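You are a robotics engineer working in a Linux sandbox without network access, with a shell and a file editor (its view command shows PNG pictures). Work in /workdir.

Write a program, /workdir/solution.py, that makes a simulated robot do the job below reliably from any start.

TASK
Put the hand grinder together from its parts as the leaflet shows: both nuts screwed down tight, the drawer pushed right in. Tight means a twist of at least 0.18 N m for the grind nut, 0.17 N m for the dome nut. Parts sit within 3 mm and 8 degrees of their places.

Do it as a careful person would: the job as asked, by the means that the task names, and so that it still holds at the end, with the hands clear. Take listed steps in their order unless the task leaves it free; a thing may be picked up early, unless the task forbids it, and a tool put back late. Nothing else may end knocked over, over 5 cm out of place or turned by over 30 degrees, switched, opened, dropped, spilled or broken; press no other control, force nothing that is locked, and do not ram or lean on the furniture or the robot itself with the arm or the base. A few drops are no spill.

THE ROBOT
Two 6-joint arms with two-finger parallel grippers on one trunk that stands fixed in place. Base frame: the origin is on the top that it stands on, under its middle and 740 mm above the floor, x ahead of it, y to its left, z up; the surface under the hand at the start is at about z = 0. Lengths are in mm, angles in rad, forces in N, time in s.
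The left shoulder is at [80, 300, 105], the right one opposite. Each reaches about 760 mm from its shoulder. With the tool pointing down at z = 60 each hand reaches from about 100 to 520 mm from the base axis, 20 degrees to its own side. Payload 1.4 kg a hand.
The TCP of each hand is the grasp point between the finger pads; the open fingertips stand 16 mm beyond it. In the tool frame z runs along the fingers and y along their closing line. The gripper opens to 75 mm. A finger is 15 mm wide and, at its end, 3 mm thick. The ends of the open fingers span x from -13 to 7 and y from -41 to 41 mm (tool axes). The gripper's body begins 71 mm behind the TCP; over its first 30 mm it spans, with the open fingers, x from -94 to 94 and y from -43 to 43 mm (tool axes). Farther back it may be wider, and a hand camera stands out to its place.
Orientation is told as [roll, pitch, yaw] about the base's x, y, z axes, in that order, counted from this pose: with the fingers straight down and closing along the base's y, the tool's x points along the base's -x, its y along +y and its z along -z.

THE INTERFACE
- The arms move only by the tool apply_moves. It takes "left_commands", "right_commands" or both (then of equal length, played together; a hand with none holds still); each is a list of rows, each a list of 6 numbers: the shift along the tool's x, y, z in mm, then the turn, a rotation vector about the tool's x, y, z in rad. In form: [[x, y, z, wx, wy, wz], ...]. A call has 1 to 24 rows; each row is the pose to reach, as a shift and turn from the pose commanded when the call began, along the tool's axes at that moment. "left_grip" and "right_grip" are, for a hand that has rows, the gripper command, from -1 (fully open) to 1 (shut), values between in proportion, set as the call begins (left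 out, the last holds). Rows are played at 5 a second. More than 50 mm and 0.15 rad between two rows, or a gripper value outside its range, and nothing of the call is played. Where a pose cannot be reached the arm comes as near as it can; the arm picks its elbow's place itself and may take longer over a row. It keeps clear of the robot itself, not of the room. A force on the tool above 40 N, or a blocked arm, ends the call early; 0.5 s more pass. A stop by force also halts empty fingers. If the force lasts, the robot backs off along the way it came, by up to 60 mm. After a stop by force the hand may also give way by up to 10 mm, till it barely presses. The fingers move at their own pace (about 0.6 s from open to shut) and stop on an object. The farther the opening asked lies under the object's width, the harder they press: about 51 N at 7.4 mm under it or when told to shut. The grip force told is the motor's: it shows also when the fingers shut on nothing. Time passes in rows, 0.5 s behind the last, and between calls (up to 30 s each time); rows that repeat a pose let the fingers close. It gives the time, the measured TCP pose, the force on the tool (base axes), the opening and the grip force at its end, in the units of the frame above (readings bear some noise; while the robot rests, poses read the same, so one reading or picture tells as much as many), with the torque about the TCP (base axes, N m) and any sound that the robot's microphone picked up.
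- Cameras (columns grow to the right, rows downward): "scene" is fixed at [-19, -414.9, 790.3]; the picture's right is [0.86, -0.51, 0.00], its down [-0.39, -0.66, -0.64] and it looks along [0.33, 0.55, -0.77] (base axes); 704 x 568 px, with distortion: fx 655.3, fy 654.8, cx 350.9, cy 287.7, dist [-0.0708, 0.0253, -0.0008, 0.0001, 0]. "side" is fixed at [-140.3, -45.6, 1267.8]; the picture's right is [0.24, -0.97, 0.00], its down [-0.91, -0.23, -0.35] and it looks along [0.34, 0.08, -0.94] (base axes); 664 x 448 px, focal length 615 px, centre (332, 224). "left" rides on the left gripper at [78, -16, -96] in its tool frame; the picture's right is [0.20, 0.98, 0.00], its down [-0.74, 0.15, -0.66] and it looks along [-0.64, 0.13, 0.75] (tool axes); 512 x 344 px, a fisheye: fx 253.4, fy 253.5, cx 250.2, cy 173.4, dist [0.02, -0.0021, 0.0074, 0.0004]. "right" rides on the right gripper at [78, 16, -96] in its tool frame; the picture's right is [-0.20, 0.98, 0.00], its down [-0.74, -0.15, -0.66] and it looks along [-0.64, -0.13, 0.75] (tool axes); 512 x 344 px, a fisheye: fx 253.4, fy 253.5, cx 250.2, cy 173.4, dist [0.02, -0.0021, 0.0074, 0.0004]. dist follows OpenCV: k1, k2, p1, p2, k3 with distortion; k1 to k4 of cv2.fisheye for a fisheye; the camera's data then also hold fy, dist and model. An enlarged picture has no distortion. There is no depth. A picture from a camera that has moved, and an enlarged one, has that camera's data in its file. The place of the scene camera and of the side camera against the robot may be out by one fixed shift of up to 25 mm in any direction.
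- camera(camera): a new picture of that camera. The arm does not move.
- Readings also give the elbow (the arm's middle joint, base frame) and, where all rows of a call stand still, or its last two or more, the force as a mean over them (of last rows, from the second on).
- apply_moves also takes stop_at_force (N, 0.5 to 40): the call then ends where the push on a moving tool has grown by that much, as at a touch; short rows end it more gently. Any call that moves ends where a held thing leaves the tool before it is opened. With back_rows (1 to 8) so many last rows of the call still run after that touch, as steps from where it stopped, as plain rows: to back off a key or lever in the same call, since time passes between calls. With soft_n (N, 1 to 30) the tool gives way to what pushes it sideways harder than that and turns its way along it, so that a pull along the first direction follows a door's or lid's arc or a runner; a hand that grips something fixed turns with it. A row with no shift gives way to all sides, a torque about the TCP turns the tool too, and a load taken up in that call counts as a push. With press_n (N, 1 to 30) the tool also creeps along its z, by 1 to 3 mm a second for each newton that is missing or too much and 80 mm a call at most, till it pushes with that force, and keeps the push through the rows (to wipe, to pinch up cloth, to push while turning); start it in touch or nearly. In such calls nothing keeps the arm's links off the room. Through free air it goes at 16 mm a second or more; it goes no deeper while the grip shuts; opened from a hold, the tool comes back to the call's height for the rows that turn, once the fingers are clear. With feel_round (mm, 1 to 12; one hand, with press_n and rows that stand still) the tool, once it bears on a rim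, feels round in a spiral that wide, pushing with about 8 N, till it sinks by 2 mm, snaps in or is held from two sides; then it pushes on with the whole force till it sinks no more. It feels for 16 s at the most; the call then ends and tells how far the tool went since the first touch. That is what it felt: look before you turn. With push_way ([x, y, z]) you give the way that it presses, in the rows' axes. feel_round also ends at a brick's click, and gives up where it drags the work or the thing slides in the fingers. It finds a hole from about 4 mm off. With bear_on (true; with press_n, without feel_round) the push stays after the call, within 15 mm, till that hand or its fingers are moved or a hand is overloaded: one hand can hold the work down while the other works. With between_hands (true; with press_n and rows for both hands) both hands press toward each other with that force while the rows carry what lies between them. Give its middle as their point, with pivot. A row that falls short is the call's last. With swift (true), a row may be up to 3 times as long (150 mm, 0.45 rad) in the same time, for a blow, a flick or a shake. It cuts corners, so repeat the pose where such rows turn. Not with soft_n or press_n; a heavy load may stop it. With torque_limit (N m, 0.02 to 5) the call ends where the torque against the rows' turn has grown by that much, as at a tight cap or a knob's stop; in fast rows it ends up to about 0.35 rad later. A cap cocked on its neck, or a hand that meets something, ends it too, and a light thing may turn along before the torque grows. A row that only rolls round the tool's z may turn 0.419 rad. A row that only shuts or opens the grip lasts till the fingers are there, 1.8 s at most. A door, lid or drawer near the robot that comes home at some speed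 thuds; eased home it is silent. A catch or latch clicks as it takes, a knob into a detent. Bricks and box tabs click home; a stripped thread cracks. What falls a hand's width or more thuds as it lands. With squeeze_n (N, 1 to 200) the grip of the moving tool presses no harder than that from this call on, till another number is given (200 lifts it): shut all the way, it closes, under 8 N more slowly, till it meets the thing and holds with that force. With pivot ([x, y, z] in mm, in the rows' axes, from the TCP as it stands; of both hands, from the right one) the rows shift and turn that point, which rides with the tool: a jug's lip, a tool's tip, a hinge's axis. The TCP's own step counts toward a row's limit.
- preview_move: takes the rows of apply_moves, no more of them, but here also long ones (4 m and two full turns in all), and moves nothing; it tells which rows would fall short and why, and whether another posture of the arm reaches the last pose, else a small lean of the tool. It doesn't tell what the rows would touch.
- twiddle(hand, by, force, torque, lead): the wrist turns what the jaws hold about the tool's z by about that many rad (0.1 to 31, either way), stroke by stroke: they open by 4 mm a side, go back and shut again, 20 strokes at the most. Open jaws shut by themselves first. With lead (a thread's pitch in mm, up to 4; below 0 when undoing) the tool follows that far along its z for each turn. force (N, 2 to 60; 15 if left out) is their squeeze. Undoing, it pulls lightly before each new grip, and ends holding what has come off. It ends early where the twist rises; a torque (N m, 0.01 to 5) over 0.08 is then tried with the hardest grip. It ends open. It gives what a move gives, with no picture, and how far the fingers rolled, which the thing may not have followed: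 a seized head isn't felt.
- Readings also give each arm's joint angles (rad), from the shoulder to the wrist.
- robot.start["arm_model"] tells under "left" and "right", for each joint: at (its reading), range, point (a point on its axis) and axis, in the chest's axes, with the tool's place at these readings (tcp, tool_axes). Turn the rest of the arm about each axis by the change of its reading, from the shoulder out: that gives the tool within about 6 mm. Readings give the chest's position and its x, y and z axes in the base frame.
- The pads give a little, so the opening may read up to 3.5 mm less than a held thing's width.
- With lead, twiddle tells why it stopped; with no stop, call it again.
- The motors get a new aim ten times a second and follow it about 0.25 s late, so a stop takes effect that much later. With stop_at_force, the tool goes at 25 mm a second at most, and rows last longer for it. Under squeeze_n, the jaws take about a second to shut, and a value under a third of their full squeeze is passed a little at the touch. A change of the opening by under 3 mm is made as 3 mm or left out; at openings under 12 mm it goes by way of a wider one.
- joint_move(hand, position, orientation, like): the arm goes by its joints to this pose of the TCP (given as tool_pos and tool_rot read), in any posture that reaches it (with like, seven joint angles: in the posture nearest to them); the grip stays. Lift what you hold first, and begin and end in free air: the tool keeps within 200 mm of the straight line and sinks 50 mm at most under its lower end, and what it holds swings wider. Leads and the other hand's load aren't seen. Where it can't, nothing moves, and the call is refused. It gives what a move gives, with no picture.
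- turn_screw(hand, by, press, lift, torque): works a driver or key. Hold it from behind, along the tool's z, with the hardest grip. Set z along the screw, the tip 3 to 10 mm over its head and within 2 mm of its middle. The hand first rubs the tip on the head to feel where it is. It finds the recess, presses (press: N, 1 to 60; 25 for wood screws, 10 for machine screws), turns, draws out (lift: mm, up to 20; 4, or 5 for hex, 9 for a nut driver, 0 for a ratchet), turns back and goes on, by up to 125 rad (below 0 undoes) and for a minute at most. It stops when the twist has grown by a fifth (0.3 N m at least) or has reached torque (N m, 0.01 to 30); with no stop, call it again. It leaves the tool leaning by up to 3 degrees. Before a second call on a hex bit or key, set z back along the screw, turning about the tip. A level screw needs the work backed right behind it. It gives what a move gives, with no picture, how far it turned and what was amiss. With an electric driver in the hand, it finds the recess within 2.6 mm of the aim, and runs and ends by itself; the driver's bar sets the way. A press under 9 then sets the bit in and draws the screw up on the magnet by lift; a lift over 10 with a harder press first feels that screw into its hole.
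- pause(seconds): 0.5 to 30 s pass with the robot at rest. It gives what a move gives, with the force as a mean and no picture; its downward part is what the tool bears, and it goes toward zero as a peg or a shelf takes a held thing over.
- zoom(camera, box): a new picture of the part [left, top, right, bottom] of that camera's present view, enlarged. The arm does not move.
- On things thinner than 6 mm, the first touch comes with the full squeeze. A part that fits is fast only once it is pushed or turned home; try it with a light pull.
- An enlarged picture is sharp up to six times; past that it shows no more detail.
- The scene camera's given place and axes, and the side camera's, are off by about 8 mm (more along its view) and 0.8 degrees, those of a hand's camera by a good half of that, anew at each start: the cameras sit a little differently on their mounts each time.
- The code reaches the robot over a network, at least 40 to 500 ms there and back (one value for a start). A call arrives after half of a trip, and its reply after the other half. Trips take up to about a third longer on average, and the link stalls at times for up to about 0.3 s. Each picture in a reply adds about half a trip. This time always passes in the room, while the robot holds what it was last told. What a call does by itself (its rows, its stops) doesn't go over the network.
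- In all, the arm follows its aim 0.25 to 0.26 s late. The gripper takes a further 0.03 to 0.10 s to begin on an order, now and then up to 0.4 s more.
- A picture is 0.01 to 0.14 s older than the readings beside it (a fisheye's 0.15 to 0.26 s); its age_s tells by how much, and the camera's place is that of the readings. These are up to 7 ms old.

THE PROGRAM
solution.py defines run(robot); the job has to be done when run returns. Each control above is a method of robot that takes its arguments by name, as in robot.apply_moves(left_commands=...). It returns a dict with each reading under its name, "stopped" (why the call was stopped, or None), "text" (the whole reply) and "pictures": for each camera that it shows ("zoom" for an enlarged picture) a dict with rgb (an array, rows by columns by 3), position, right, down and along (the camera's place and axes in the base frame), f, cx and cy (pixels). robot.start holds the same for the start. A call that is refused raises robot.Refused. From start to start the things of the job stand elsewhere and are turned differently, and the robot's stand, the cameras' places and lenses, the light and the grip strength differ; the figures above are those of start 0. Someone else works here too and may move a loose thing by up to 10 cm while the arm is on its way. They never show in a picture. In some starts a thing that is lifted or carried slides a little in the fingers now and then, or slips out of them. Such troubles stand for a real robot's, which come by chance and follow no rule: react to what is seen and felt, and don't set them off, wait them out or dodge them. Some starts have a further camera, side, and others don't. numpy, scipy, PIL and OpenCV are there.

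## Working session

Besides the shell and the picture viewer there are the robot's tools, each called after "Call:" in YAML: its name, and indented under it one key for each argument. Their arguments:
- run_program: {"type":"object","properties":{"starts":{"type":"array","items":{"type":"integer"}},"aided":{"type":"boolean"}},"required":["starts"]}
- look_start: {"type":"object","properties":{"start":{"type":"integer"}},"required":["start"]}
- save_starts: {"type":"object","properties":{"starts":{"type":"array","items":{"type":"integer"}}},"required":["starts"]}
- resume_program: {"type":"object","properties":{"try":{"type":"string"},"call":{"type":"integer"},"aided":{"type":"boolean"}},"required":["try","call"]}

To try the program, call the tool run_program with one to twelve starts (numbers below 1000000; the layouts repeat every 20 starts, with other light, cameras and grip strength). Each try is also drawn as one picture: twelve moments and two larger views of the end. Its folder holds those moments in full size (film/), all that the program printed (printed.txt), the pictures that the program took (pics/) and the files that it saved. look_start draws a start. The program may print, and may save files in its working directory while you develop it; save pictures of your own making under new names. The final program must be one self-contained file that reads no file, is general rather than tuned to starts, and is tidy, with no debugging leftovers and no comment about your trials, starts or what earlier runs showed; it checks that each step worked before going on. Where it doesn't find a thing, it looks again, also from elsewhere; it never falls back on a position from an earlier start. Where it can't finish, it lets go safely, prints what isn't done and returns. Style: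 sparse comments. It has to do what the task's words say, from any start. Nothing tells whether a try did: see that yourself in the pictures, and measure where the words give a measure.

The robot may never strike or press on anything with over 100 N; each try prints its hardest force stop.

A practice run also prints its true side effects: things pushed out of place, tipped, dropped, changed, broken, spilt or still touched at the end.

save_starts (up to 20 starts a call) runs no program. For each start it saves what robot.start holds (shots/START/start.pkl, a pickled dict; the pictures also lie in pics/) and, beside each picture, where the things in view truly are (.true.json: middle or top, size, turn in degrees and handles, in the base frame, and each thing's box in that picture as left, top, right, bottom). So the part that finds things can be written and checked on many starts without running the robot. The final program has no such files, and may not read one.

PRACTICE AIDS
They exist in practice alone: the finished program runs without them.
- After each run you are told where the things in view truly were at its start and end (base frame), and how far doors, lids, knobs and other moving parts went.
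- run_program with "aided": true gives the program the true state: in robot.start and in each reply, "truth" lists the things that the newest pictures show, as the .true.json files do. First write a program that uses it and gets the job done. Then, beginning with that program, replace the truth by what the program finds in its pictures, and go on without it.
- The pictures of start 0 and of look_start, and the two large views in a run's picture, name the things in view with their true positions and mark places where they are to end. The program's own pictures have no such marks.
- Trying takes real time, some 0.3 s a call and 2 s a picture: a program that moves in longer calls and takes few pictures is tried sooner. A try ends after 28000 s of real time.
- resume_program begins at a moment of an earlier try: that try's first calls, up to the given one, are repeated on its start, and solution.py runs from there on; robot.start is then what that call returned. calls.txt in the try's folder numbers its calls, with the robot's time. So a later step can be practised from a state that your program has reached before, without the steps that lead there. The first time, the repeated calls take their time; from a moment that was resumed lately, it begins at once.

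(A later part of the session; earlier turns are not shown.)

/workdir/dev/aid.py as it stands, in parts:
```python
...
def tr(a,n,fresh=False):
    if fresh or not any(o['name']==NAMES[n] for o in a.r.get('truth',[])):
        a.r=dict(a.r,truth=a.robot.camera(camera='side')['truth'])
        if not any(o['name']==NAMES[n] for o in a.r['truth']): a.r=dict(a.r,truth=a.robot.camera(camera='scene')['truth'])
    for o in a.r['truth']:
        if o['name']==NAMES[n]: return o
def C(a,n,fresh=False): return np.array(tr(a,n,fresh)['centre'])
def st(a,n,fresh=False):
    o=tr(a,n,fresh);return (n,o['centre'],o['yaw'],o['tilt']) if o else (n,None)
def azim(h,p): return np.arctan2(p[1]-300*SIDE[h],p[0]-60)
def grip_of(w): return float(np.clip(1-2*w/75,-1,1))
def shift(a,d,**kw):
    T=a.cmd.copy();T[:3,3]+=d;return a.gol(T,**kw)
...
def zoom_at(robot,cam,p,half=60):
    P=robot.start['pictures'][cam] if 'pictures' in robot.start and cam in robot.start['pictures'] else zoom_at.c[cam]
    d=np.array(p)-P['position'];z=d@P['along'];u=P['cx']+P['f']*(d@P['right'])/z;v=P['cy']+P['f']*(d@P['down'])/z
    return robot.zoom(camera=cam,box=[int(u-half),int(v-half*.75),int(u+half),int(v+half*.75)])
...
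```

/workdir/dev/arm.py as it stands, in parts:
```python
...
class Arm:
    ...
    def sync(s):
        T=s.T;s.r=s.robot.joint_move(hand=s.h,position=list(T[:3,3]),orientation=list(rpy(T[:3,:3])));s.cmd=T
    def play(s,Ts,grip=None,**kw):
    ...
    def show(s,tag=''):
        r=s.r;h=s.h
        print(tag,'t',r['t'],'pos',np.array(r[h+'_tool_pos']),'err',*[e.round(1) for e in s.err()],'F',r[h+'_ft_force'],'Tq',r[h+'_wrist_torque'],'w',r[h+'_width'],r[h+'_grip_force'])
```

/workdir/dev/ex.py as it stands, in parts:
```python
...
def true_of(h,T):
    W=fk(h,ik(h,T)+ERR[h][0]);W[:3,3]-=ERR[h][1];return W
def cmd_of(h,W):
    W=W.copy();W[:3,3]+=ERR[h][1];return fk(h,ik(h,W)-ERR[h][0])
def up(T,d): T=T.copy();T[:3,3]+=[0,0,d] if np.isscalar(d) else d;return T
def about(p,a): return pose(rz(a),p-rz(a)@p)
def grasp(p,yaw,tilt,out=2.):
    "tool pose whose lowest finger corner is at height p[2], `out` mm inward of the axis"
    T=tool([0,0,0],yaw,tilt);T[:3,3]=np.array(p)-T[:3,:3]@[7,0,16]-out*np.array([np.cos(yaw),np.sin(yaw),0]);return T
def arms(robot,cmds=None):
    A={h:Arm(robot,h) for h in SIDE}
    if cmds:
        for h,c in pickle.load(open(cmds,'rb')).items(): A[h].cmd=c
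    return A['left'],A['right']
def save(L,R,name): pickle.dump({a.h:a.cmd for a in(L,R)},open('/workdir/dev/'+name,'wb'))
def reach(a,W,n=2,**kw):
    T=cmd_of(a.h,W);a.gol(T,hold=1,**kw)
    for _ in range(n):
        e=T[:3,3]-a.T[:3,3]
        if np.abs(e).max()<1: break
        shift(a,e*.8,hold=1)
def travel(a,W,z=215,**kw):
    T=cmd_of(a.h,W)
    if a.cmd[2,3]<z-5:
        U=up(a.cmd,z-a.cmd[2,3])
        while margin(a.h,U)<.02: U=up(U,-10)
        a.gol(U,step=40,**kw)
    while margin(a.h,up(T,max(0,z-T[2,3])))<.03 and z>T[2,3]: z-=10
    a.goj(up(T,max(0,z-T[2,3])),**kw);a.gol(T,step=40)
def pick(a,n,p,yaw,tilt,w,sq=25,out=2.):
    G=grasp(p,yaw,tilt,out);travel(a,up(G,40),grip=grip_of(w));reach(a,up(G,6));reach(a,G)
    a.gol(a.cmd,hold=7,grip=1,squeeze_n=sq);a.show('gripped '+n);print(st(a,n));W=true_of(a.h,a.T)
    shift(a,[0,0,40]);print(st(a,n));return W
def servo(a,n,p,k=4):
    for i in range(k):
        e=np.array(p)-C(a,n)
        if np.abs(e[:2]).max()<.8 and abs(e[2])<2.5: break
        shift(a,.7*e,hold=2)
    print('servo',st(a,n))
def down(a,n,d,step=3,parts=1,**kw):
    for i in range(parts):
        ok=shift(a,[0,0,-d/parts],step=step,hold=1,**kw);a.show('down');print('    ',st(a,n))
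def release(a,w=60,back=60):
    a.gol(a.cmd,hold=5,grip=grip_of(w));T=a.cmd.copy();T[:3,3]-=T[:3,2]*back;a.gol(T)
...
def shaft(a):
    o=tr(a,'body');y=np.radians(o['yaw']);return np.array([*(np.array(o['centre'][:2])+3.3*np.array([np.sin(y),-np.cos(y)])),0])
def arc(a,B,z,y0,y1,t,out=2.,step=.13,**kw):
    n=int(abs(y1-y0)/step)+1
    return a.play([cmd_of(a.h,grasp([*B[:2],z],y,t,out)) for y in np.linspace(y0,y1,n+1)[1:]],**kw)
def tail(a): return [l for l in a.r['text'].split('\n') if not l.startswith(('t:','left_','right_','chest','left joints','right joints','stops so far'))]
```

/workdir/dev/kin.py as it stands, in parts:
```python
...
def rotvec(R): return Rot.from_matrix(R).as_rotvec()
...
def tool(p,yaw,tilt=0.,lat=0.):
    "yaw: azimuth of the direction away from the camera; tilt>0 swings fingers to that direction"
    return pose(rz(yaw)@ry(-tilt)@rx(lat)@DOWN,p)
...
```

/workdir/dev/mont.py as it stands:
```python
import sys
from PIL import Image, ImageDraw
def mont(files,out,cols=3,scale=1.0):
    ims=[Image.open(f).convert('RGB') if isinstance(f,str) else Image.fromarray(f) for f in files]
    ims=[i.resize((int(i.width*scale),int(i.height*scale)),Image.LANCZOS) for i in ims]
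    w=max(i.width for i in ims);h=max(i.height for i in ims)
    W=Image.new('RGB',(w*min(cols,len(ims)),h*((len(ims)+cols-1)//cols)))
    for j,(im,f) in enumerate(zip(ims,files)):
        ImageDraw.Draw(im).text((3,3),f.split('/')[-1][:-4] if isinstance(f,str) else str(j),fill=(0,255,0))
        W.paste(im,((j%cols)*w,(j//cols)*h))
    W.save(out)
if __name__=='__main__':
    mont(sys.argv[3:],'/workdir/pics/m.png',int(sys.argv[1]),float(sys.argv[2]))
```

```bash
cd /workdir; head -12 runs/020_start5/printed.txt | cut -c1-220; cd dev; python3 -c "
from ex import *
p=[228,-182];G=cmd_of('right',grasp([*p,12],azim('right',p),.6));print(ik('right',G),LO,HI)"
```

```text
   !! None ["right hand out of reach, approached as far as the arm can: row 4 (row 4: the arm would meet the robot's body; short by 37.0 mm and 0.0 rad)"]
   !! None ["right hand out of reach, approached as far as the arm can: row 1 (row 1: the arm would meet the robot's body; short by 17.0 mm and 0.0 rad)"]
   !! None ["right hand out of reach, approached as far as the arm can: row 1 (row 1: the arm would meet the robot's body; short by 19.0 mm and 0.0 rad)"]
   !! None ["right hand out of reach, approached as far as the arm can: row 1 (row 1: the arm would meet the robot's body; short by 18.0 mm and 0.0 rad)"]
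   !! None ["right hand out of reach, approached as far as the arm can: row 7 (row 7: the arm would meet the robot's body; short by 21.0 mm and 0.0 rad)"]
   !! None ["right hand out of reach, approached as far as the arm can: row 1 (row 1: the arm would meet the robot's body; short by 15.0 mm and 0.0 rad)"]
gripped dome t 598.0 pos [ 227.5 -189.5  102.3] err [  3.5  -7.7 282.4] [0.  0.2 0.1] F [-1.0, -0.3, 0.1] Tq [-0.01, 0.05, 0.0] w 0.0 40.6
('dome', [228.0, -182.0, 20.0], 118.0, 0)
('dome', [228.0, -182.0, 20.0], 118.0, 0)
   !! None ['right hand out of reach, approached as far as the arm can: row 5 (row 5: joint 4 at its end (1 is at the shoulder); short by 18.0 mm and 0.0 rad)']
   !! None ['right hand out of reach, approached as far as the arm can: row 2 (row 2: joint 4 at its end (1 is at the shoulder); short by 13.0 mm and 0.017 rad)']
   !! None ['right hand out of reach, approached as far as the arm can: row 4 (row 4: joint 4 at its end (1 is at the shoulder); short by 20.0 mm and 0.0 rad)']
[ 0.606 -0.652  2.724  0.475  0.012 -0.002] [-2.5   -1.536  0.035 -1.536 -1.536 -2.059] [2.5   2.059 3.054 1.536 1.536 2.059]
```

```bash
cd /workdir/dev
cat > ../solution.py <<'E'
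import sys; sys.path.insert(0,'/workdir/dev')
from ex import *
def run(robot):
    L,R=arms(robot);L.sync();B=shaft(R);t=.6;a=L
    T=tool([330,-330,250],0,.8);R.r=robot.joint_move(hand='right',position=list(T[:3,3]),orientation=list(rpy(T[:3,:3])));R.cmd=T
    n='dome';p=[228,-182]
    a.goj(tool([220,0,220],azim(a.h,p),.7))
    pick(a,n,[*p,12],azim(a.h,p),t,54);shift(a,[0,0,100]);a.goj(tool([230,0,230],azim(a.h,p),.7))
    assert a.r['left_width']>15
    y=azim(a.h,B);travel(a,grasp([*B[:2],185],y,t),z=230);servo(a,n,B+[0,0,190])
    down(a,n,20,parts=5,step=2);zoom_at(robot,'scene',B+[0,0,170],60)
    az=y;A=a.cmd;p=a.T[:3,3]+C(a,n)-true_of(a.h,a.T)[:3,3]
    a.play([about(p,-.1*(i+1))@A for i in range(8)]);a.show('turn');print(st(a,n),st(a,'crank'))
    save(L,R,'s7.pkl')
E
```

```text
(no output)
```

Call:
resume_program:
  try: "019_start5"
  call: 313
  aided: true

```text
start 5: the program crashed; ended at 606 s after 15 calls; force stops 0; side effects: none; picture: runs/021_start5/film.png
truly, at the start (base frame, mm): hand grinder body middle [384.0, 21.0, 93.0], turned -85.0 degrees; cone burr middle [331.0, 252.0, 21.0], turned -78.0 degrees; ring burr middle [249.0, 7.0, 20.0], turned 43.0 degrees; copper hopper middle [424.0, 227.0, 36.0], turned -85.0 degrees; lock ring middle [311.0, 120.0, 15.0], turned 36.0 degrees; hand grinder crank middle [313.0, -190.0, 28.0], turned 81.0 degrees; hand grinder drawer middle [431.0, -141.0, 31.0], turned -85.0 degrees; grind nut middle [255.0, -92.0, 15.0], turned -85.0 degrees; dome nut middle [228.0, -182.0, 20.0], turned 118.0 degrees; green staff t-shirt middle [349.0, 478.0, 40.0], its own corners (two of the hem, then the upper outer ends) [[426.0, 378.0, 2.0], [228.0, 478.0, 2.0], [236.0,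 462.0, 19.0], [401.0, 486.0, 1.0]], the middle of its top edge [270.0, 524.0, 11.0], 14% lying open; grinder parts board middle [346.0, 17.0, 5.0], turned -85.0 degrees; grinder leaflet middle [623.0, 18.0, 133.0], turned -83.0 degrees
truly, at the end (base frame, mm): hand grinder body middle [376.0, 27.0, 93.0], turned -86.0 degrees; cone burr middle [372.0, 27.0, 85.0], turned -110.0 degrees; ring burr middle [372.0, 26.0, 84.0], turned 63.0 degrees; copper hopper middle [372.0, 26.0, 108.0], turned -87.0 degrees; lock ring middle [371.0, 27.0, 149.0], turned 17.0 degrees; hand grinder crank middle [380.0, -16.0, 168.0], turned -79.0 degrees; hand grinder drawer middle [431.0, -141.0, 31.0], turned -85.0 degrees; grind nut middle [372.0, 26.0, 139.0], turned -101.0 degrees; dome nut middle [268.0, -179.0, 21.0], turned 73.0 degrees; grinder parts board middle [346.0, 17.0, 5.0], turned -85.0 degrees; grinder leaflet middle [623.0, 18.0, 133.0], turned -83.0 degrees
gripped dome t 599.6 pos [ 239.9 -163.5   24.8] err [ 2.5 -1.8 10.8] [-0.8 -1.1  0.1] F [-0.4, 1.8, 2.2] Tq [0.1, 0.01, 0.04] w 22.2 25.1
('dome', [233.0, -180.0, 20.0], 126.0, 0)
('dome', [231.0, -176.0, 38.0], 127.0, 2)
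   !! stopped in row 6 (left hand): the held thing left the tool; the commanded pose is now the measured one ['heard: thud']
Traceback (most recent call last):
  File "solution.py", line 9, in run
    assert a.r['left_width']>15
           ^^^^^^^^^^^^^^^^^^^^
AssertionError
```

```bash
cd /workdir/dev; cat > ../solution.py <<'E'
import sys; sys.path.insert(0,'/workdir/dev')
from ex import *
def prev(a,T):
    D=inv(a.cmd)@T;r=a.robot.preview_move(**{a.h+'_commands':[[float(x) for x in list(D[:3,3])+list(rotvec(D[:3,:3]))]]});return r
def run(robot):
    L,R=arms(robot);L.sync();B=shaft(R);t=.5;a=R
    T=tool([300,-140,200],.6,.6);R.r=robot.joint_move(hand='right',position=list(T[:3,3]),orientation=list(rpy(T[:3,:3])));R.cmd=T
    n='dome';p=[228,-182];good=None
    for dy in (0,.5,-.5,.8,-.8,1.1,-1.1):
        r=prev(a,cmd_of(a.h,grasp([*p,12],azim(a.h,p)+dy,t)));print(dy,r['text'][:300],[k for k in r if k!='text'])
        if 'body' not in r['text'] and good is None: good=dy
    pick(a,n,[*p,12],azim(a.h,p)+good,t,54);shift(a,[0,0,100])
    assert a.r['right_width']>15
    y=azim(a.h,B);travel(a,grasp([*B[:2],185],y,t),z=210);servo(a,n,B+[0,0,190])
    down(a,n,20,parts=5,step=2);zoom_at(robot,'scene',B+[0,0,170],60)
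    az=y;A=a.cmd;p=a.T[:3,3]+C(a,n)-true_of(a.h,a.T)[:3,3]
    a.play([about(p,-.1*(i+1))@A for i in range(5)]);a.show('turn');print(st(a,n),st(a,'crank'))
    save(L,R,'s7.pkl')
E
```

```text
(no output)
```

Call:
resume_program:
  try: "019_start5"
  call: 313
  aided: true

```text
start 5: the program ran to its end; ended at 616 s after 30 calls; force stops 0; side effects: boxmill dome is still touched; picture: runs/022_start5/film.png
truly, at the start (base frame, mm): hand grinder body middle [384.0, 21.0, 93.0], turned -85.0 degrees; cone burr middle [331.0, 252.0, 21.0], turned -78.0 degrees; ring burr middle [249.0, 7.0, 20.0], turned 43.0 degrees; copper hopper middle [424.0, 227.0, 36.0], turned -85.0 degrees; lock ring middle [311.0, 120.0, 15.0], turned 36.0 degrees; hand grinder crank middle [313.0, -190.0, 28.0], turned 81.0 degrees; hand grinder drawer middle [431.0, -141.0, 31.0], turned -85.0 degrees; grind nut middle [255.0, -92.0, 15.0], turned -85.0 degrees; dome nut middle [228.0, -182.0, 20.0], turned 118.0 degrees; green staff t-shirt middle [349.0, 478.0, 40.0], its own corners (two of the hem, then the upper outer ends) [[426.0, 378.0, 2.0], [228.0, 478.0, 2.0], [236.0, 462.0, 19.0], [401.0, 486.0, 1.0]], the middle of its top edge [270.0, 524.0, 11.0], 14% lying open; grinder parts board middle [346.0, 17.0, 5.0], turned -85.0 degrees; grinder leaflet middle [623.0, 18.0, 133.0], turned -83.0 degrees
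truly, at the end (base frame, mm): hand grinder body middle [376.0, 27.0, 93.0], turned -86.0 degrees; cone burr middle [372.0, 27.0, 85.0], turned -110.0 degrees; ring burr middle [372.0, 26.0, 84.0], turned 63.0 degrees; copper hopper middle [372.0, 26.0, 108.0], turned -87.0 degrees; lock ring middle [371.0, 27.0, 149.0], turned 17.0 degrees; hand grinder crank middle [380.0, -16.0, 168.0], turned -79.0 degrees; hand grinder drawer middle [431.0, -141.0, 31.0], turned -85.0 degrees; grind nut middle [372.0, 26.0, 139.0], turned -101.0 degrees; dome nut middle [372.0, 26.0, 183.0], turned 84.0 degrees; grinder parts board middle [346.0, 17.0, 5.0], turned -85.0 degrees; grinder leaflet middle [623.0, 18.0, 133.0], turned -83.0 degrees; green staff t-shirt middle [349.0, 478.0, 40.0], its own corners (two of the hem, then the upper outer ends) [[426.0, 378.0, 2.0], [228.0, 478.0, 2.0], [236.0, 462.0, 19.0], [401.0, 486.0, 1.0]], the middle of its top edge [270.0, 524.0, 11.0], 14% lying open
0 right hand would fall short: row 1 (row 1: the arm would meet the robot's body; short by 12.0 mm and 0.0 rad; no clear posture reaches the last pose from here; it does with the tool turned by [-0.192, -0.14, -0.122] rad about the base axes) ['stopped', 'right hand would fall short', 'truth', 'pictures']
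0.5 every row is in reach ['stopped', 'every row is in reach', 'truth', 'pictures']
-0.5 every row is in reach ['stopped', 'every row is in reach', 'truth', 'pictures']
0.8 every row is in reach ['stopped', 'every row is in reach', 'truth', 'pictures']
-0.8 every row is in reach ['stopped', 'every row is in reach', 'truth', 'pictures']
1.1 every row is in reach ['stopped', 'every row is in reach', 'truth', 'pictures']
-1.1 every row is in reach ['stopped', 'every row is in reach', 'truth', 'pictures']
gripped dome t 596.2 pos [ 228.4 -186.4   25.6] err [-0.6  0.5 -1. ] [-0.1  0.   0. ] F [0.1, 0.1, 0.5] Tq [-0.02, -0.03, 0.02] w 22.7 21.2
('dome', [228.0, -182.0, 20.0], 118.0, 1)
('dome', [226.0, -183.0, 58.0], 118.0, 1)
servo ('dome', [372.0, 26.0, 190.0], 101.0, 1)
down t 607.7 pos [373.8  21.9 194.6] err [-0.4 -1.  -3.8] [-0.5  0.8  0.2] F [1.8, 1.4, 0.4] Tq [0.0, 0.03, 0.02] w 22.7 21.5
     ('dome', [372.0, 27.0, 185.0], 101.0, 1)
down t 609.6 pos [373.4  21.8 192.7] err [-0.8 -1.1 -1.7] [0.  0.4 0.2] F [0.8, 0.0, 0.9] Tq [-0.02, 0.13, 0.01] w 22.7 25.8
     ('dome', [372.0, 26.0, 183.0], 102.0, 0)
down t 611.1 pos [373.2  21.9 192.6] err [-1.  -1.   2.2] [0.2 0.2 0.2] F [6.1, 5.1, 6.5] Tq [-0.06, 0.23, 0.05] w 22.7 25.2
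     ('dome', [372.0, 26.0, 183.0], 102.0, 0)
down t 612.6 pos [373.2  21.8 192.3] err [-1.  -1.1  5.9] [ 0.5 -0.1  0.2] F [3.0, 1.9, 6.0] Tq [0.0, 0.17, 0.02] w 22.6 25.7
     ('dome', [372.0, 26.0, 183.0], 102.0, 0)
down t 614.0 pos [373.1  21.8 191.9] err [-1.1 -1.1  9.5] [ 1.  -0.6  0.1] F [1.3, 0.0, 5.4] Tq [-0.01, 0.15, 0.0] w 22.6 24.9
     ('dome', [372.0, 26.0, 183.0], 103.0, 0)
turn t 615.9 pos [374.8  22.9 192.9] err [ 0.4 -0.7 10.5] [ 1.1 -1.2  0.6] F [-0.8, -0.2, 2.1] Tq [-0.05, -0.07, 0.08] w 21.8 21.4
('dome', [372.0, 26.0, 183.0], 84.0, 0) ('crank', [380.0, -16.0, 168.0], -79.0, 7)
```

```bash
cd /workdir; head -14 runs/022_start5/printed.txt | cut -c1-400; tail -1 runs/022_start5/calls.txt
```

```text
0 right hand would fall short: row 1 (row 1: the arm would meet the robot's body; short by 12.0 mm and 0.0 rad; no clear posture reaches the last pose from here; it does with the tool turned by [-0.192, -0.14, -0.122] rad about the base axes) ['stopped', 'right hand would fall short', 'truth', 'pictures']
0.5 every row is in reach ['stopped', 'every row is in reach', 'truth', 'pictures']
-0.5 every row is in reach ['stopped', 'every row is in reach', 'truth', 'pictures']
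0.8 every row is in reach ['stopped', 'every row is in reach', 'truth', 'pictures']
-0.8 every row is in reach ['stopped', 'every row is in reach', 'truth', 'pictures']
1.1 every row is in reach ['stopped', 'every row is in reach', 'truth', 'pictures']
-1.1 every row is in reach ['stopped', 'every row is in reach', 'truth', 'pictures']
gripped dome t 596.2 pos [ 228.4 -186.4   25.6] err [-0.6  0.5 -1. ] [-0.1  0.   0. ] F [0.1, 0.1, 0.5] Tq [-0.02, -0.03, 0.02] w 22.7 21.2
('dome', [228.0, -182.0, 20.0], 118.0, 1)
('dome', [226.0, -183.0, 58.0], 118.0, 1)
servo ('dome', [372.0, 26.0, 190.0], 101.0, 1)
down t 607.7 pos [373.8  21.9 194.6] err [-0.4 -1.  -3.8] [-0.5  0.8  0.2] F [1.8, 1.4, 0.4] Tq [0.0, 0.03, 0.02] w 22.7 21.5
     ('dome', [372.0, 27.0, 185.0], 101.0, 1)
down t 609.6 pos [373.4  21.8 192.7] err [-0.8 -1.1 -1.7] [0.  0.4 0.2] F [0.8, 0.0, 0.9] Tq [-0.02, 0.13, 0.01] w 22.7 25.8
343 615.9 s apply_moves
```

```bash
cd /workdir/dev
cat > ../solution.py <<'E'
import sys; sys.path.insert(0,'/workdir/dev')
from ex import *
def run(robot):
    L,R=arms(robot,'/workdir/dev/s7.pkl');B=shaft(R);a=R;n='dome';t=.75
    az=azim(a.h,B);y=az-.5;shift(a,[0,0,9])
    a.gol(a.cmd,grip=grip_of(40),hold=2);print(st(a,n));reach(a,grasp([*B[:2],175],y,t));print(st(a,n))
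    for k in range(26):
        a.gol(a.cmd,grip=grip_of(38),hold=2);z=C(a,n)[2]-7;B=shaft(R)
        arc(a,B,z,y,az+.85,t);a.gol(a.cmd,hold=5,grip=1,squeeze_n=25);y=az-.85
        save(L,R,f's8_{k}.pkl')
        arc(a,B,z-1,az+.85,y,t);print(k,a.r['right_wrist_torque'][2],a.err()[1][2].round(1),a.r['right_width'],st(a,n)[1:],st(a,'crank')[1:],tr(a,'body')['yaw'],tail(a))
    save(L,R,'s8.pkl')
E
```

```text
(no output)
```

Call:
resume_program:
  try: "022_start5"
  call: 343
  aided: true

```text
start 5: the program ran to its end; ended at 911 s after 109 calls; force stops 0; side effects: boxmill dome is still touched; picture: runs/023_start5/film.png
truly, at the start (base frame, mm): hand grinder body middle [384.0, 21.0, 93.0], turned -85.0 degrees; cone burr middle [331.0, 252.0, 21.0], turned -78.0 degrees; ring burr middle [249.0, 7.0, 20.0], turned 43.0 degrees; copper hopper middle [424.0, 227.0, 36.0], turned -85.0 degrees; lock ring middle [311.0, 120.0, 15.0], turned 36.0 degrees; hand grinder crank middle [313.0, -190.0, 28.0], turned 81.0 degrees; hand grinder drawer middle [431.0, -141.0, 31.0], turned -85.0 degrees; grind nut middle [255.0, -92.0, 15.0], turned -85.0 degrees; dome nut middle [228.0, -182.0, 20.0], turned 118.0 degrees; green staff t-shirt middle [349.0, 478.0, 40.0], its own corners (two of the hem, then the upper outer ends) [[426.0, 378.0, 2.0], [228.0, 478.0, 2.0], [236.0, 462.0, 19.0], [401.0, 486.0, 1.0]], the middle of its top edge [270.0, 524.0, 11.0], 14% lying open; grinder parts board middle [346.0, 17.0, 5.0], turned -85.0 degrees; grinder leaflet middle [623.0, 18.0, 133.0], turned -83.0 degrees
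truly, at the end (base frame, mm): hand grinder body middle [376.0, 27.0, 93.0], turned -86.0 degrees; cone burr middle [372.0, 27.0, 85.0], turned -110.0 degrees; ring burr middle [371.0, 26.0, 84.0], turned 63.0 degrees; copper hopper middle [372.0, 26.0, 108.0], turned -87.0 degrees; lock ring middle [372.0, 27.0, 149.0], turned 17.0 degrees; hand grinder crank middle [378.0, -15.0, 172.0], turned -83.0 degrees; hand grinder drawer middle [431.0, -141.0, 31.0], turned -85.0 degrees; grind nut middle [372.0, 26.0, 139.0], turned -101.0 degrees; dome nut middle [372.0, 26.0, 176.0], turned 91.0 degrees; grinder parts board middle [346.0, 17.0, 5.0], turned -85.0 degrees; grinder leaflet middle [623.0, 18.0, 133.0], turned -83.0 degrees; green staff t-shirt middle [349.0, 478.0, 40.0], its own corners (two of the hem, then the upper outer ends) [[426.0, 378.0, 2.0], [228.0, 478.0, 2.0], [236.0, 462.0, 19.0], [401.0, 486.0, 1.0]], the middle of its top edge [270.0, 524.0, 11.0], 14% lying open
('dome', [372.0, 26.0, 183.0], 84.0, 0)
('dome', [372.0, 26.0, 183.0], 84.0, 0)
0 0.12 0.8 22.6 ([372.0, 26.0, 183.0], -13.0, 0) ([380.0, -16.0, 168.0], -79.0, 7) -86.0 []
1 0.07 0.9 21.8 ([372.0, 26.0, 183.0], -113.0, 0) ([380.0, -16.0, 168.0], -79.0, 7) -86.0 []
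2 0.1 0.7 21.8 ([372.0, 26.0, 182.0], 155.0, 0) ([380.0, -16.0, 168.0], -79.0, 7) -86.0 []
3 0.05 0.8 21.6 ([372.0, 26.0, 182.0], 64.0, 0) ([380.0, -16.0, 168.0], -79.0, 7) -86.0 []
4 0.09 0.5 21.8 ([372.0, 26.0, 182.0], -25.0, 0) ([380.0, -16.0, 168.0], -79.0, 7) -86.0 []
5 0.12 0.2 21.8 ([372.0, 26.0, 181.0], -115.0, 0) ([380.0, -16.0, 168.0], -79.0, 7) -86.0 []
6 0.09 0.3 21.8 ([372.0, 26.0, 181.0], 154.0, 0) ([380.0, -16.0, 168.0], -79.0, 7) -86.0 []
7 0.08 0.4 21.8 ([372.0, 26.0, 181.0], 65.0, 0) ([380.0, -16.0, 168.0], -79.0, 7) -86.0 []
8 0.01 0.4 21.8 ([372.0, 26.0, 180.0], -25.0, 0) ([380.0, -16.0, 168.0], -79.0, 7) -86.0 []
9 0.09 0.3 21.8 ([372.0, 26.0, 180.0], -116.0, 0) ([380.0, -16.0, 168.0], -79.0, 7) -86.0 []
10 0.03 0.2 21.8 ([372.0, 26.0, 180.0], 155.0, 0) ([380.0, -16.0, 168.0], -79.0, 7) -86.0 []
11 0.1 0.4 21.8 ([372.0, 26.0, 180.0], 65.0, 0) ([380.0, -16.0, 168.0], -79.0, 7) -86.0 []
12 0.07 0.6 21.8 ([372.0, 26.0, 179.0], -25.0, 0) ([380.0, -16.0, 168.0], -79.0, 7) -86.0 []
13 0.12 0.2 21.8 ([372.0, 26.0, 179.0], -116.0, 0) ([380.0, -16.0, 168.0], -79.0, 7) -86.0 []
14 0.13 0.5 21.6 ([372.0, 26.0, 179.0], 155.0, 0) ([380.0, -16.0, 168.0], -79.0, 7) -86.0 []
15 0.08 0.3 21.8 ([372.0, 26.0, 178.0], 64.0, 0) ([380.0, -16.0, 168.0], -79.0, 7) -86.0 []
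16 0.11 0.2 21.8 ([372.0, 26.0, 178.0], -25.0, 0) ([380.0, -16.0, 168.0], -79.0, 6) -86.0 []
17 0.08 0.0 21.6 ([372.0, 26.0, 178.0], -116.0, 0) ([381.0, -16.0, 169.0], -79.0, 5) -86.0 []
18 0.06 0.5 21.8 ([372.0, 26.0, 177.0], 155.0, 0) ([381.0, -16.0, 169.0], -80.0, 4) -86.0 []
19 0.13 0.4 21.8 ([372.0, 26.0, 177.0], 64.0, 0) ([380.0, -16.0, 170.0], -80.0, 3) -86.0 []
20 0.12 0.2 21.8 ([372.0, 26.0, 177.0], -26.0, 0) ([380.0, -16.0, 171.0], -81.0, 2) -86.0 []
21 0.06 0.3 21.8 ([372.0, 26.0, 176.0], -115.0, 0) ([379.0, -16.0, 171.0], -81.0, 2) -86.0 []
22 0.1 0.2 21.8 ([372.0, 26.0, 176.0], 154.0, 0) ([379.0, -15.0, 172.0], -82.0, 1) -86.0 []
23 0.14 0.8 23.0 ([372.0, 26.0, 176.0], 92.0, 0) ([378.0, -15.0, 172.0], -82.0, 0) -86.0 []
24 0.14 0.7 23.0 ([372.0, 26.0, 176.0], 91.0, 0) ([378.0, -15.0, 172.0], -82.0, 0) -86.0 []
25 0.05 1.0 23.0 ([372.0, 26.0, 176.0], 91.0, 0) ([378.0, -15.0, 172.0], -83.0, 0) -86.0 []
```

```bash
cd /workdir; head -16 runs/023_start5/printed.txt | cut -c1-400; tail -1 runs/023_start5/calls.txt
```

```text
('dome', [372.0, 26.0, 183.0], 84.0, 0)
('dome', [372.0, 26.0, 183.0], 84.0, 0)
0 0.12 0.8 22.6 ([372.0, 26.0, 183.0], -13.0, 0) ([380.0, -16.0, 168.0], -79.0, 7) -86.0 []
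1 0.07 0.9 21.8 ([372.0, 26.0, 183.0], -113.0, 0) ([380.0, -16.0, 168.0], -79.0, 7) -86.0 []
2 0.1 0.7 21.8 ([372.0, 26.0, 182.0], 155.0, 0) ([380.0, -16.0, 168.0], -79.0, 7) -86.0 []
3 0.05 0.8 21.6 ([372.0, 26.0, 182.0], 64.0, 0) ([380.0, -16.0, 168.0], -79.0, 7) -86.0 []
4 0.09 0.5 21.8 ([372.0, 26.0, 182.0], -25.0, 0) ([380.0, -16.0, 168.0], -79.0, 7) -86.0 []
5 0.12 0.2 21.8 ([372.0, 26.0, 181.0], -115.0, 0) ([380.0, -16.0, 168.0], -79.0, 7) -86.0 []
6 0.09 0.3 21.8 ([372.0, 26.0, 181.0], 154.0, 0) ([380.0, -16.0, 168.0], -79.0, 7) -86.0 []
7 0.08 0.4 21.8 ([372.0, 26.0, 181.0], 65.0, 0) ([380.0, -16.0, 168.0], -79.0, 7) -86.0 []
8 0.01 0.4 21.8 ([372.0, 26.0, 180.0], -25.0, 0) ([380.0, -16.0, 168.0], -79.0, 7) -86.0 []
9 0.09 0.3 21.8 ([372.0, 26.0, 180.0], -116.0, 0) ([380.0, -16.0, 168.0], -79.0, 7) -86.0 []
10 0.03 0.2 21.8 ([372.0, 26.0, 180.0], 155.0, 0) ([380.0, -16.0, 168.0], -79.0, 7) -86.0 []
11 0.1 0.4 21.8 ([372.0, 26.0, 180.0], 65.0, 0) ([380.0, -16.0, 168.0], -79.0, 7) -86.0 []
12 0.07 0.6 21.8 ([372.0, 26.0, 179.0], -25.0, 0) ([380.0, -16.0, 168.0], -79.0, 7) -86.0 []
13 0.12 0.2 21.8 ([372.0, 26.0, 179.0], -116.0, 0) ([380.0, -16.0, 168.0], -79.0, 7) -86.0 []
452 910.9 s apply_moves
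```

```bash
cd /workdir/dev
cat > ../solution.py <<'E'
import sys; sys.path.insert(0,'/workdir/dev')
from ex import *
def run(robot):
    L,R=arms(robot,'/workdir/dev/s8.pkl');B=shaft(R);a=R;n='dome';t=.75
    az=azim(a.h,B);y=az-.85;z=169
    a.gol(a.cmd,grip=grip_of(38),hold=2)
    arc(a,B,z,y,az+.6,t);y=az+.6;arc(a,B,z,y,y-.1,t);y-=.1;print('free',a.r['right_wrist_torque'],a.err()[1].round(1))
    a.gol(a.cmd,hold=7,grip=1,squeeze_n=200)
    for k in range(14):
        arc(a,B,z-1,y,y-.07,t,step=.03);y-=.07
        print(a.r['right_wrist_torque'][2],a.err()[1][2].round(1),a.r['right_width'],a.r['right_grip_force'],tr(a,n)['yaw'],tr(a,'crank')['yaw'],tr(a,'body')['yaw'],tail(a))
    for lim in (.1,.15,.2,.25,.3):
        a.gol(a.cmd,grip=grip_of(38),hold=2);arc(a,B,z,y,az+.7,t);y=az+.7;a.gol(a.cmd,hold=7,grip=1)
        arc(a,B,z-1,y,az-.7,t,step=.06,torque_limit=lim);y=rpy(a.cmd[:3,:3])[2]
        print(lim,round(az+.7-y,2),a.r['right_wrist_torque'][2],tr(a,n)['yaw'],tr(a,'crank')['yaw'],tr(a,'body')['yaw'],a.r['stopped'])
    release(a,40,40)
    save(L,R,'s9.pkl')
E
```

```text
(no output)
```

Call:
resume_program:
  try: "023_start5"
  call: 452
  aided: true

```text
start 5: the program ran to its end; ended at 971 s after 40 calls; force stops 0; side effects: none; picture: runs/024_start5/film.png
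truly, at the start (base frame, mm): hand grinder body middle [384.0, 21.0, 93.0], turned -85.0 degrees; cone burr middle [331.0, 252.0, 21.0], turned -78.0 degrees; ring burr middle [249.0, 7.0, 20.0], turned 43.0 degrees; copper hopper middle [424.0, 227.0, 36.0], turned -85.0 degrees; lock ring middle [311.0, 120.0, 15.0], turned 36.0 degrees; hand grinder crank middle [313.0, -190.0, 28.0], turned 81.0 degrees; hand grinder drawer middle [431.0, -141.0, 31.0], turned -85.0 degrees; grind nut middle [255.0, -92.0, 15.0], turned -85.0 degrees; dome nut middle [228.0, -182.0, 20.0], turned 118.0 degrees; green staff t-shirt middle [349.0, 478.0, 40.0], its own corners (two of the hem, then the upper outer ends) [[426.0, 378.0, 2.0], [228.0, 478.0, 2.0], [236.0, 462.0, 19.0], [401.0, 486.0, 1.0]], the middle of its top edge [270.0, 524.0, 11.0], 14% lying open; grinder parts board middle [346.0, 17.0, 5.0], turned -85.0 degrees; grinder leaflet middle [623.0, 18.0, 133.0], turned -83.0 degrees
truly, at the end (base frame, mm): hand grinder body middle [375.0, 27.0, 93.0], turned -87.0 degrees; cone burr middle [371.0, 27.0, 85.0], turned -110.0 degrees; ring burr middle [371.0, 26.0, 84.0], turned 62.0 degrees; copper hopper middle [372.0, 26.0, 108.0], turned -87.0 degrees; lock ring middle [372.0, 27.0, 149.0], turned 17.0 degrees; hand grinder crank middle [377.0, -15.0, 172.0], turned -84.0 degrees; hand grinder drawer middle [431.0, -141.0, 31.0], turned -85.0 degrees; grind nut middle [372.0, 26.0, 139.0], turned -101.0 degrees; dome nut middle [372.0, 26.0, 176.0], turned 82.0 degrees; grinder parts board middle [346.0, 17.0, 5.0], turned -85.0 degrees; grinder leaflet middle [623.0, 18.0, 133.0], turned -83.0 degrees; green staff t-shirt middle [349.0, 478.0,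 40.0], its own corners (two of the hem, then the upper outer ends) [[426.0, 378.0, 2.0], [228.0, 478.0, 2.0], [236.0, 462.0, 19.0], [401.0, 486.0, 1.0]], the middle of its top edge [270.0, 524.0, 11.0], 14% lying open
free [-0.01, 0.05, 0.1] [-0.1  0.4 -0. ]
0.11 0.6 21.8 52.0 91.0 -83.0 -86.0 []
0.23 1.9 21.6 51.6 91.0 -83.0 -86.0 []
0.38 2.6 21.6 51.4 90.0 -83.0 -86.0 []
0.34 2.9 21.8 52.4 88.0 -83.0 -86.0 []
0.6 3.2 22.1 52.2 86.0 -83.0 -86.0 []
0.39 2.6 22.2 51.6 85.0 -84.0 -86.0 []
0.48 2.3 22.6 52.1 83.0 -84.0 -86.0 []
0.35 2.2 22.7 51.9 82.0 -84.0 -86.0 []
0.31 1.5 22.9 51.6 82.0 -84.0 -86.0 []
0.31 1.6 22.9 52.2 82.0 -84.0 -86.0 []
0.25 1.0 22.7 52.2 82.0 -84.0 -87.0 []
0.18 0.6 22.6 52.3 82.0 -84.0 -87.0 []
0.18 0.4 22.2 51.9 82.0 -84.0 -87.0 []
0.04 0.3 21.8 52.0 82.0 -84.0 -87.0 []
   !! stopped in row 2 (right hand): the torque grew by the amount asked; the commanded pose is now the measured one []
0.1 0.02 -0.07 82.0 -84.0 -87.0 stopped in row 2 (right hand): the torque grew by the amount asked; the commanded pose is now the measured one
   !! stopped in row 2 (right hand): the torque grew by the amount asked; the commanded pose is now the measured one []
0.15 -0.0 -0.07 82.0 -84.0 -87.0 stopped in row 2 (right hand): the torque grew by the amount asked; the commanded pose is now the measured one
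   !! stopped in row 2 (right hand): the torque grew by the amount asked; the commanded pose is now the measured one []
0.2 0.02 -0.08 82.0 -84.0 -87.0 stopped in row 2 (right hand): the torque grew by the amount asked; the commanded pose is now the measured one
   !! stopped in row 2 (right hand): the torque grew by the amount asked; the commanded pose is now the measured one []
0.25 0.01 -0.02 82.0 -84.0 -87.0 stopped in row 2 (right hand): the torque grew by the amount asked; the commanded pose is now the measured one
   !! stopped in row 2 (right hand): the torque grew by the amount asked; the commanded pose is now the measured one []
0.3 0.0 0.01 82.0 -84.0 -87.0 stopped in row 2 (right hand): the torque grew by the amount asked; the commanded pose is now the measured one
```

```bash
cd /workdir/dev
cat > ../solution.py <<'E'
import sys; sys.path.insert(0,'/workdir/dev')
from ex import *
def run(robot):
    L,R=arms(robot,'/workdir/dev/s9.pkl');B=shaft(R);a=R;n='drawer';t=.7
    a.goj(tool([260,-150,240],.5,.7))
    y=np.radians(5);u=np.array([np.cos(y),np.sin(y),0]);p=C(a,n)-u*(30.1-20)
    G=grasp([*p[:2],16],y,t);a.goj(cmd_of(a.h,up(G,90)),grip=-1);reach(a,up(G,40));reach(a,G)
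    a.gol(a.cmd,hold=7,grip=1,squeeze_n=40);a.show('g');print(st(a,n));shift(a,[0,0,70]);print(st(a,n))
    y=np.radians(3);u=np.array([np.cos(y),np.sin(y),0])
    a.gol(cmd_of(a.h,grasp([250,-120,90],y,t)));a.gol(cmd_of(a.h,grasp([*(B-u*(52+88.4+15-20))[:2],70],y,t)));print(st(a,n))
    servo(a,n,B-u*(52+88.4+8-30.1)+[0,0,24+20.2+1.5],6);zoom_at(robot,'scene',B-u*80+[0,0,40],90)
    for k in range(6):
        shift(a,u*12,step=3,hold=1);a.show('in');print(st(a,n),st(a,'body'))
    zoom_at(robot,'scene',B-u*80+[0,0,40],90)
    save(L,R,'s10.pkl')
E
```

```text
(no output)
```

Call:
resume_program:
  try: "024_start5"
  call: 492
  aided: true

```text
start 5: the program ran to its end; ended at 1005 s after 22 calls; force stops 0; side effects: boxmill base is still touched; boxmill drawer is still touched; picture: runs/025_start5/film.png
truly, at the start (base frame, mm): hand grinder body middle [384.0, 21.0, 93.0], turned -85.0 degrees; cone burr middle [331.0, 252.0, 21.0], turned -78.0 degrees; ring burr middle [249.0, 7.0, 20.0], turned 43.0 degrees; copper hopper middle [424.0, 227.0, 36.0], turned -85.0 degrees; lock ring middle [311.0, 120.0, 15.0], turned 36.0 degrees; hand grinder crank middle [313.0, -190.0, 28.0], turned 81.0 degrees; hand grinder drawer middle [431.0, -141.0, 31.0], turned -85.0 degrees; grind nut middle [255.0, -92.0, 15.0], turned -85.0 degrees; dome nut middle [228.0, -182.0, 20.0], turned 118.0 degrees; green staff t-shirt middle [349.0, 478.0, 40.0], its own corners (two of the hem, then the upper outer ends) [[426.0, 378.0, 2.0], [228.0, 478.0, 2.0], [236.0, 462.0, 19.0], [401.0, 486.0, 1.0]], the middle of its top edge [270.0, 524.0, 11.0], 14% lying open; grinder parts board middle [346.0, 17.0, 5.0], turned -85.0 degrees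; grinder leaflet middle [623.0, 18.0, 133.0], turned -83.0 degrees
truly, at the end (base frame, mm): hand grinder body middle [375.0, 27.0, 93.0], turned -87.0 degrees; cone burr middle [372.0, 27.0, 85.0], turned -110.0 degrees; ring burr middle [371.0, 26.0, 84.0], turned 62.0 degrees; copper hopper middle [372.0, 26.0, 108.0], turned -87.0 degrees; lock ring middle [372.0, 27.0, 149.0], turned 17.0 degrees; hand grinder crank middle [377.0, -15.0, 172.0], turned -84.0 degrees; hand grinder drawer middle [322.0, 23.0, 46.0], turned -86.0 degrees; grind nut middle [372.0, 26.0, 139.0], turned -101.0 degrees; dome nut middle [372.0, 26.0, 176.0], turned 82.0 degrees; grinder parts board middle [346.0, 17.0, 5.0], turned -85.0 degrees; green staff t-shirt middle [349.0, 478.0, 40.0], its own corners (two of the hem, then the upper outer ends) [[426.0, 378.0, 2.0], [228.0, 478.0, 2.0], [236.0, 462.0, 19.0], [401.0, 486.0, 1.0]], the middle of its top edge [270.0, 524.0, 11.0], 14% lying open; grinder leaflet middle [623.0, 18.0, 133.0], turned -83.0 degrees
g t 983.3 pos [ 416.6 -144.8   32.4] err [1.1 0.9 3.2] [ 0.1 -0.2  0.5] F [1.1, -0.1, 1.5] Tq [-0.07, 0.13, -0.02] w 69.4 36.6
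('drawer', [432.0, -142.0, 31.0], -84.0, 0)
('drawer', [428.0, -144.0, 92.0], -84.0, 1)
('drawer', [248.0, 16.0, 75.0], -87.0, 1)
servo ('drawer', [253.0, 20.0, 47.0], -87.0, 1)
in t 995.4 pos [248.6  17.2  55.2] err [-5.1 -3.3 -0.3] [-0.9  0.4  0.9] F [-1.8, 2.6, 1.2] Tq [0.05, -0.08, 0.02] w 69.4 36.4
('drawer', [261.0, 19.0, 46.0], -86.0, 2) ('body', [375.0, 27.0, 93.0], -87.0, 0)
in t 997.1 pos [263.4  18.   54.8] err [-2.3 -3.1 -0.7] [-0.5  0.2  0.4] F [-0.7, -1.1, -1.2] Tq [-0.04, -0.01, -0.04] w 69.4 36.3
('drawer', [276.0, 20.0, 46.0], -87.0, 1) ('body', [375.0, 27.0, 93.0], -87.0, 0)
in t 998.9 pos [274.6  18.8  54.7] err [-3.1 -2.9 -0.8] [-0.6  0.2  0.3] F [-0.5, -0.9, -1.0] Tq [-0.11, 0.02, 0.01] w 69.4 36.4
('drawer', [287.0, 21.0, 46.0], -87.0, 1) ('body', [375.0, 27.0, 93.0], -87.0, 0)
in t 1000.8 pos [287.1  20.1  54.2] err [-2.6 -2.3 -1.3] [-0.5  0.1  0.3] F [1.5, 4.8, 0.4] Tq [-0.06, 0.0, -0.03] w 69.4 36.5
('drawer', [300.0, 22.0, 46.0], -87.0, 1) ('body', [375.0, 27.0, 93.0], -87.0, 0)
in t 1002.6 pos [298.8  20.4  53.8] err [-2.9 -2.6 -1.7] [-0.5  0.2  0.3] F [-0.8, -1.1, -1.2] Tq [-0.02, 0.01, -0.02] w 69.4 36.2
('drawer', [312.0, 22.0, 46.0], -86.0, 1) ('body', [375.0, 27.0, 93.0], -87.0, 0)
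in t 1004.5 pos [309.2  20.9  53.7] err [-4.5 -2.7 -1.8] [-0.6  0.5  0.4] F [-1.7, -2.9, 0.0] Tq [-0.04, 0.01, -0.03] w 69.4 36.2
('drawer', [322.0, 23.0, 46.0], -86.0, 1) ('body', [375.0, 27.0, 93.0], -87.0, 0)
```

```bash
cd /workdir; head -7 runs/025_start5/printed.txt | cut -c1-200; tail -1 runs/025_start5/calls.txt; rm pics/m.png; python3 dev/mont.py 2 .9 runs/025_start5/pics/*zoom.png
```

```text
g t 983.3 pos [ 416.6 -144.8   32.4] err [1.1 0.9 3.2] [ 0.1 -0.2  0.5] F [1.1, -0.1, 1.5] Tq [-0.07, 0.13, -0.02] w 69.4 36.6
('drawer', [432.0, -142.0, 31.0], -84.0, 0)
('drawer', [428.0, -144.0, 92.0], -84.0, 1)
('drawer', [248.0, 16.0, 75.0], -87.0, 1)
servo ('drawer', [253.0, 20.0, 47.0], -87.0, 1)
in t 995.4 pos [248.6  17.2  55.2] err [-5.1 -3.3 -0.3] [-0.9  0.4  0.9] F [-1.8, 2.6, 1.2] Tq [0.05, -0.08, 0.02] w 69.4 36.4
('drawer', [261.0, 19.0, 46.0], -86.0, 2) ('body', [375.0, 27.0, 93.0], -87.0, 0)
514 1004.7 s zoom
```

View /workdir/pics/m.png

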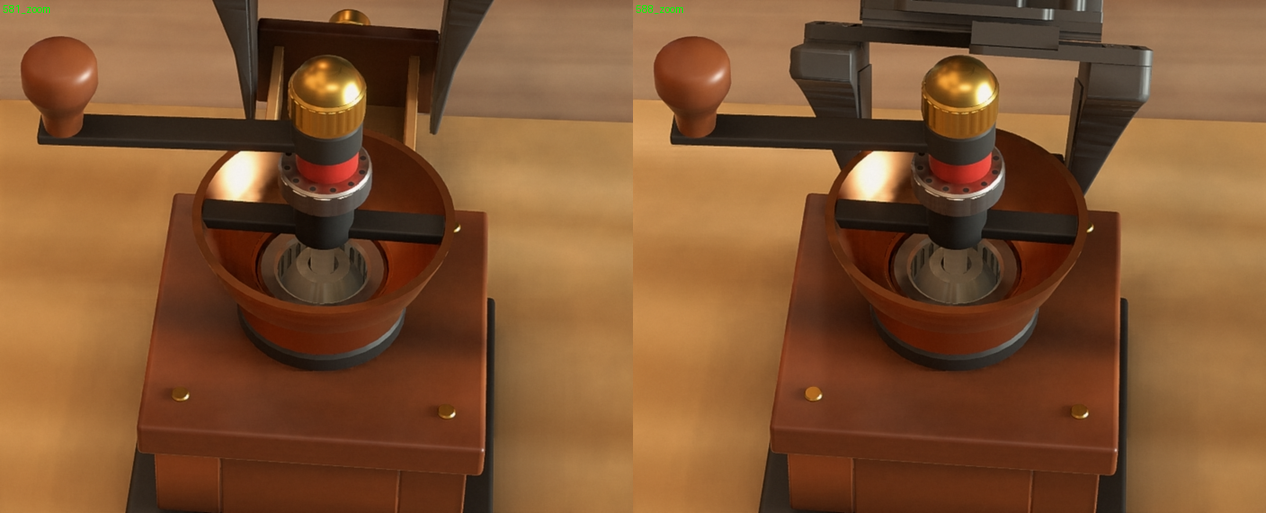

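```bash
cd /workdir/dev
cat > ../solution.py <<'E'
import sys; sys.path.insert(0,'/workdir/dev')
from ex import *
def run(robot):
    L,R=arms(robot,'/workdir/dev/s10.pkl');B=shaft(R);a=R;n='drawer';t=.7
    y=np.radians(3);u=np.array([np.cos(y),np.sin(y),0])
    a.gol(a.cmd,hold=4,grip=-1);print(st(a,n));shift(a,-u*75+[0,0,10]);print(st(a,n))
    a.gol(a.cmd,hold=5,grip=1);P=B-u*(52+28+28+15);reach(a,grasp([*P[:2],42],y,t))
    for k in range(9):
        shift(a,u*8,step=3,hold=1);print(a.err()[0].round(1),a.r['right_ft_force'],st(a,n)[1:],st(a,'body')[1:],tail(a))
    shift(a,-u*70);shift(a,[0,0,150])
    zoom_at(robot,'side',B-u*30+[0,0,40],70)
    save(L,R,'s11.pkl')
    y=azim(a.h,B);t=.75;a.goj(cmd_of(a.h,grasp([*B[:2],215],y,t)),grip=grip_of(50));reach(a,grasp([*B[:2],168],y,t));a.gol(a.cmd,hold=6,grip=1,squeeze_n=200)
    for k in range(5):
        shift(a,[-8,0,0],step=3,hold=1);print(a.err()[0].round(1),a.r['right_ft_force'],st(a,'body')[1:],tail(a))
    shift(a,[25,0,0])
    for k in range(5):
        shift(a,[0,0,8],step=3,hold=1);print(a.err()[0].round(1),a.r['right_ft_force'],st(a,'body')[1:],tail(a))
    shift(a,[0,0,-40]);release(a,50,40)
E
```

```text
(no output)
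```

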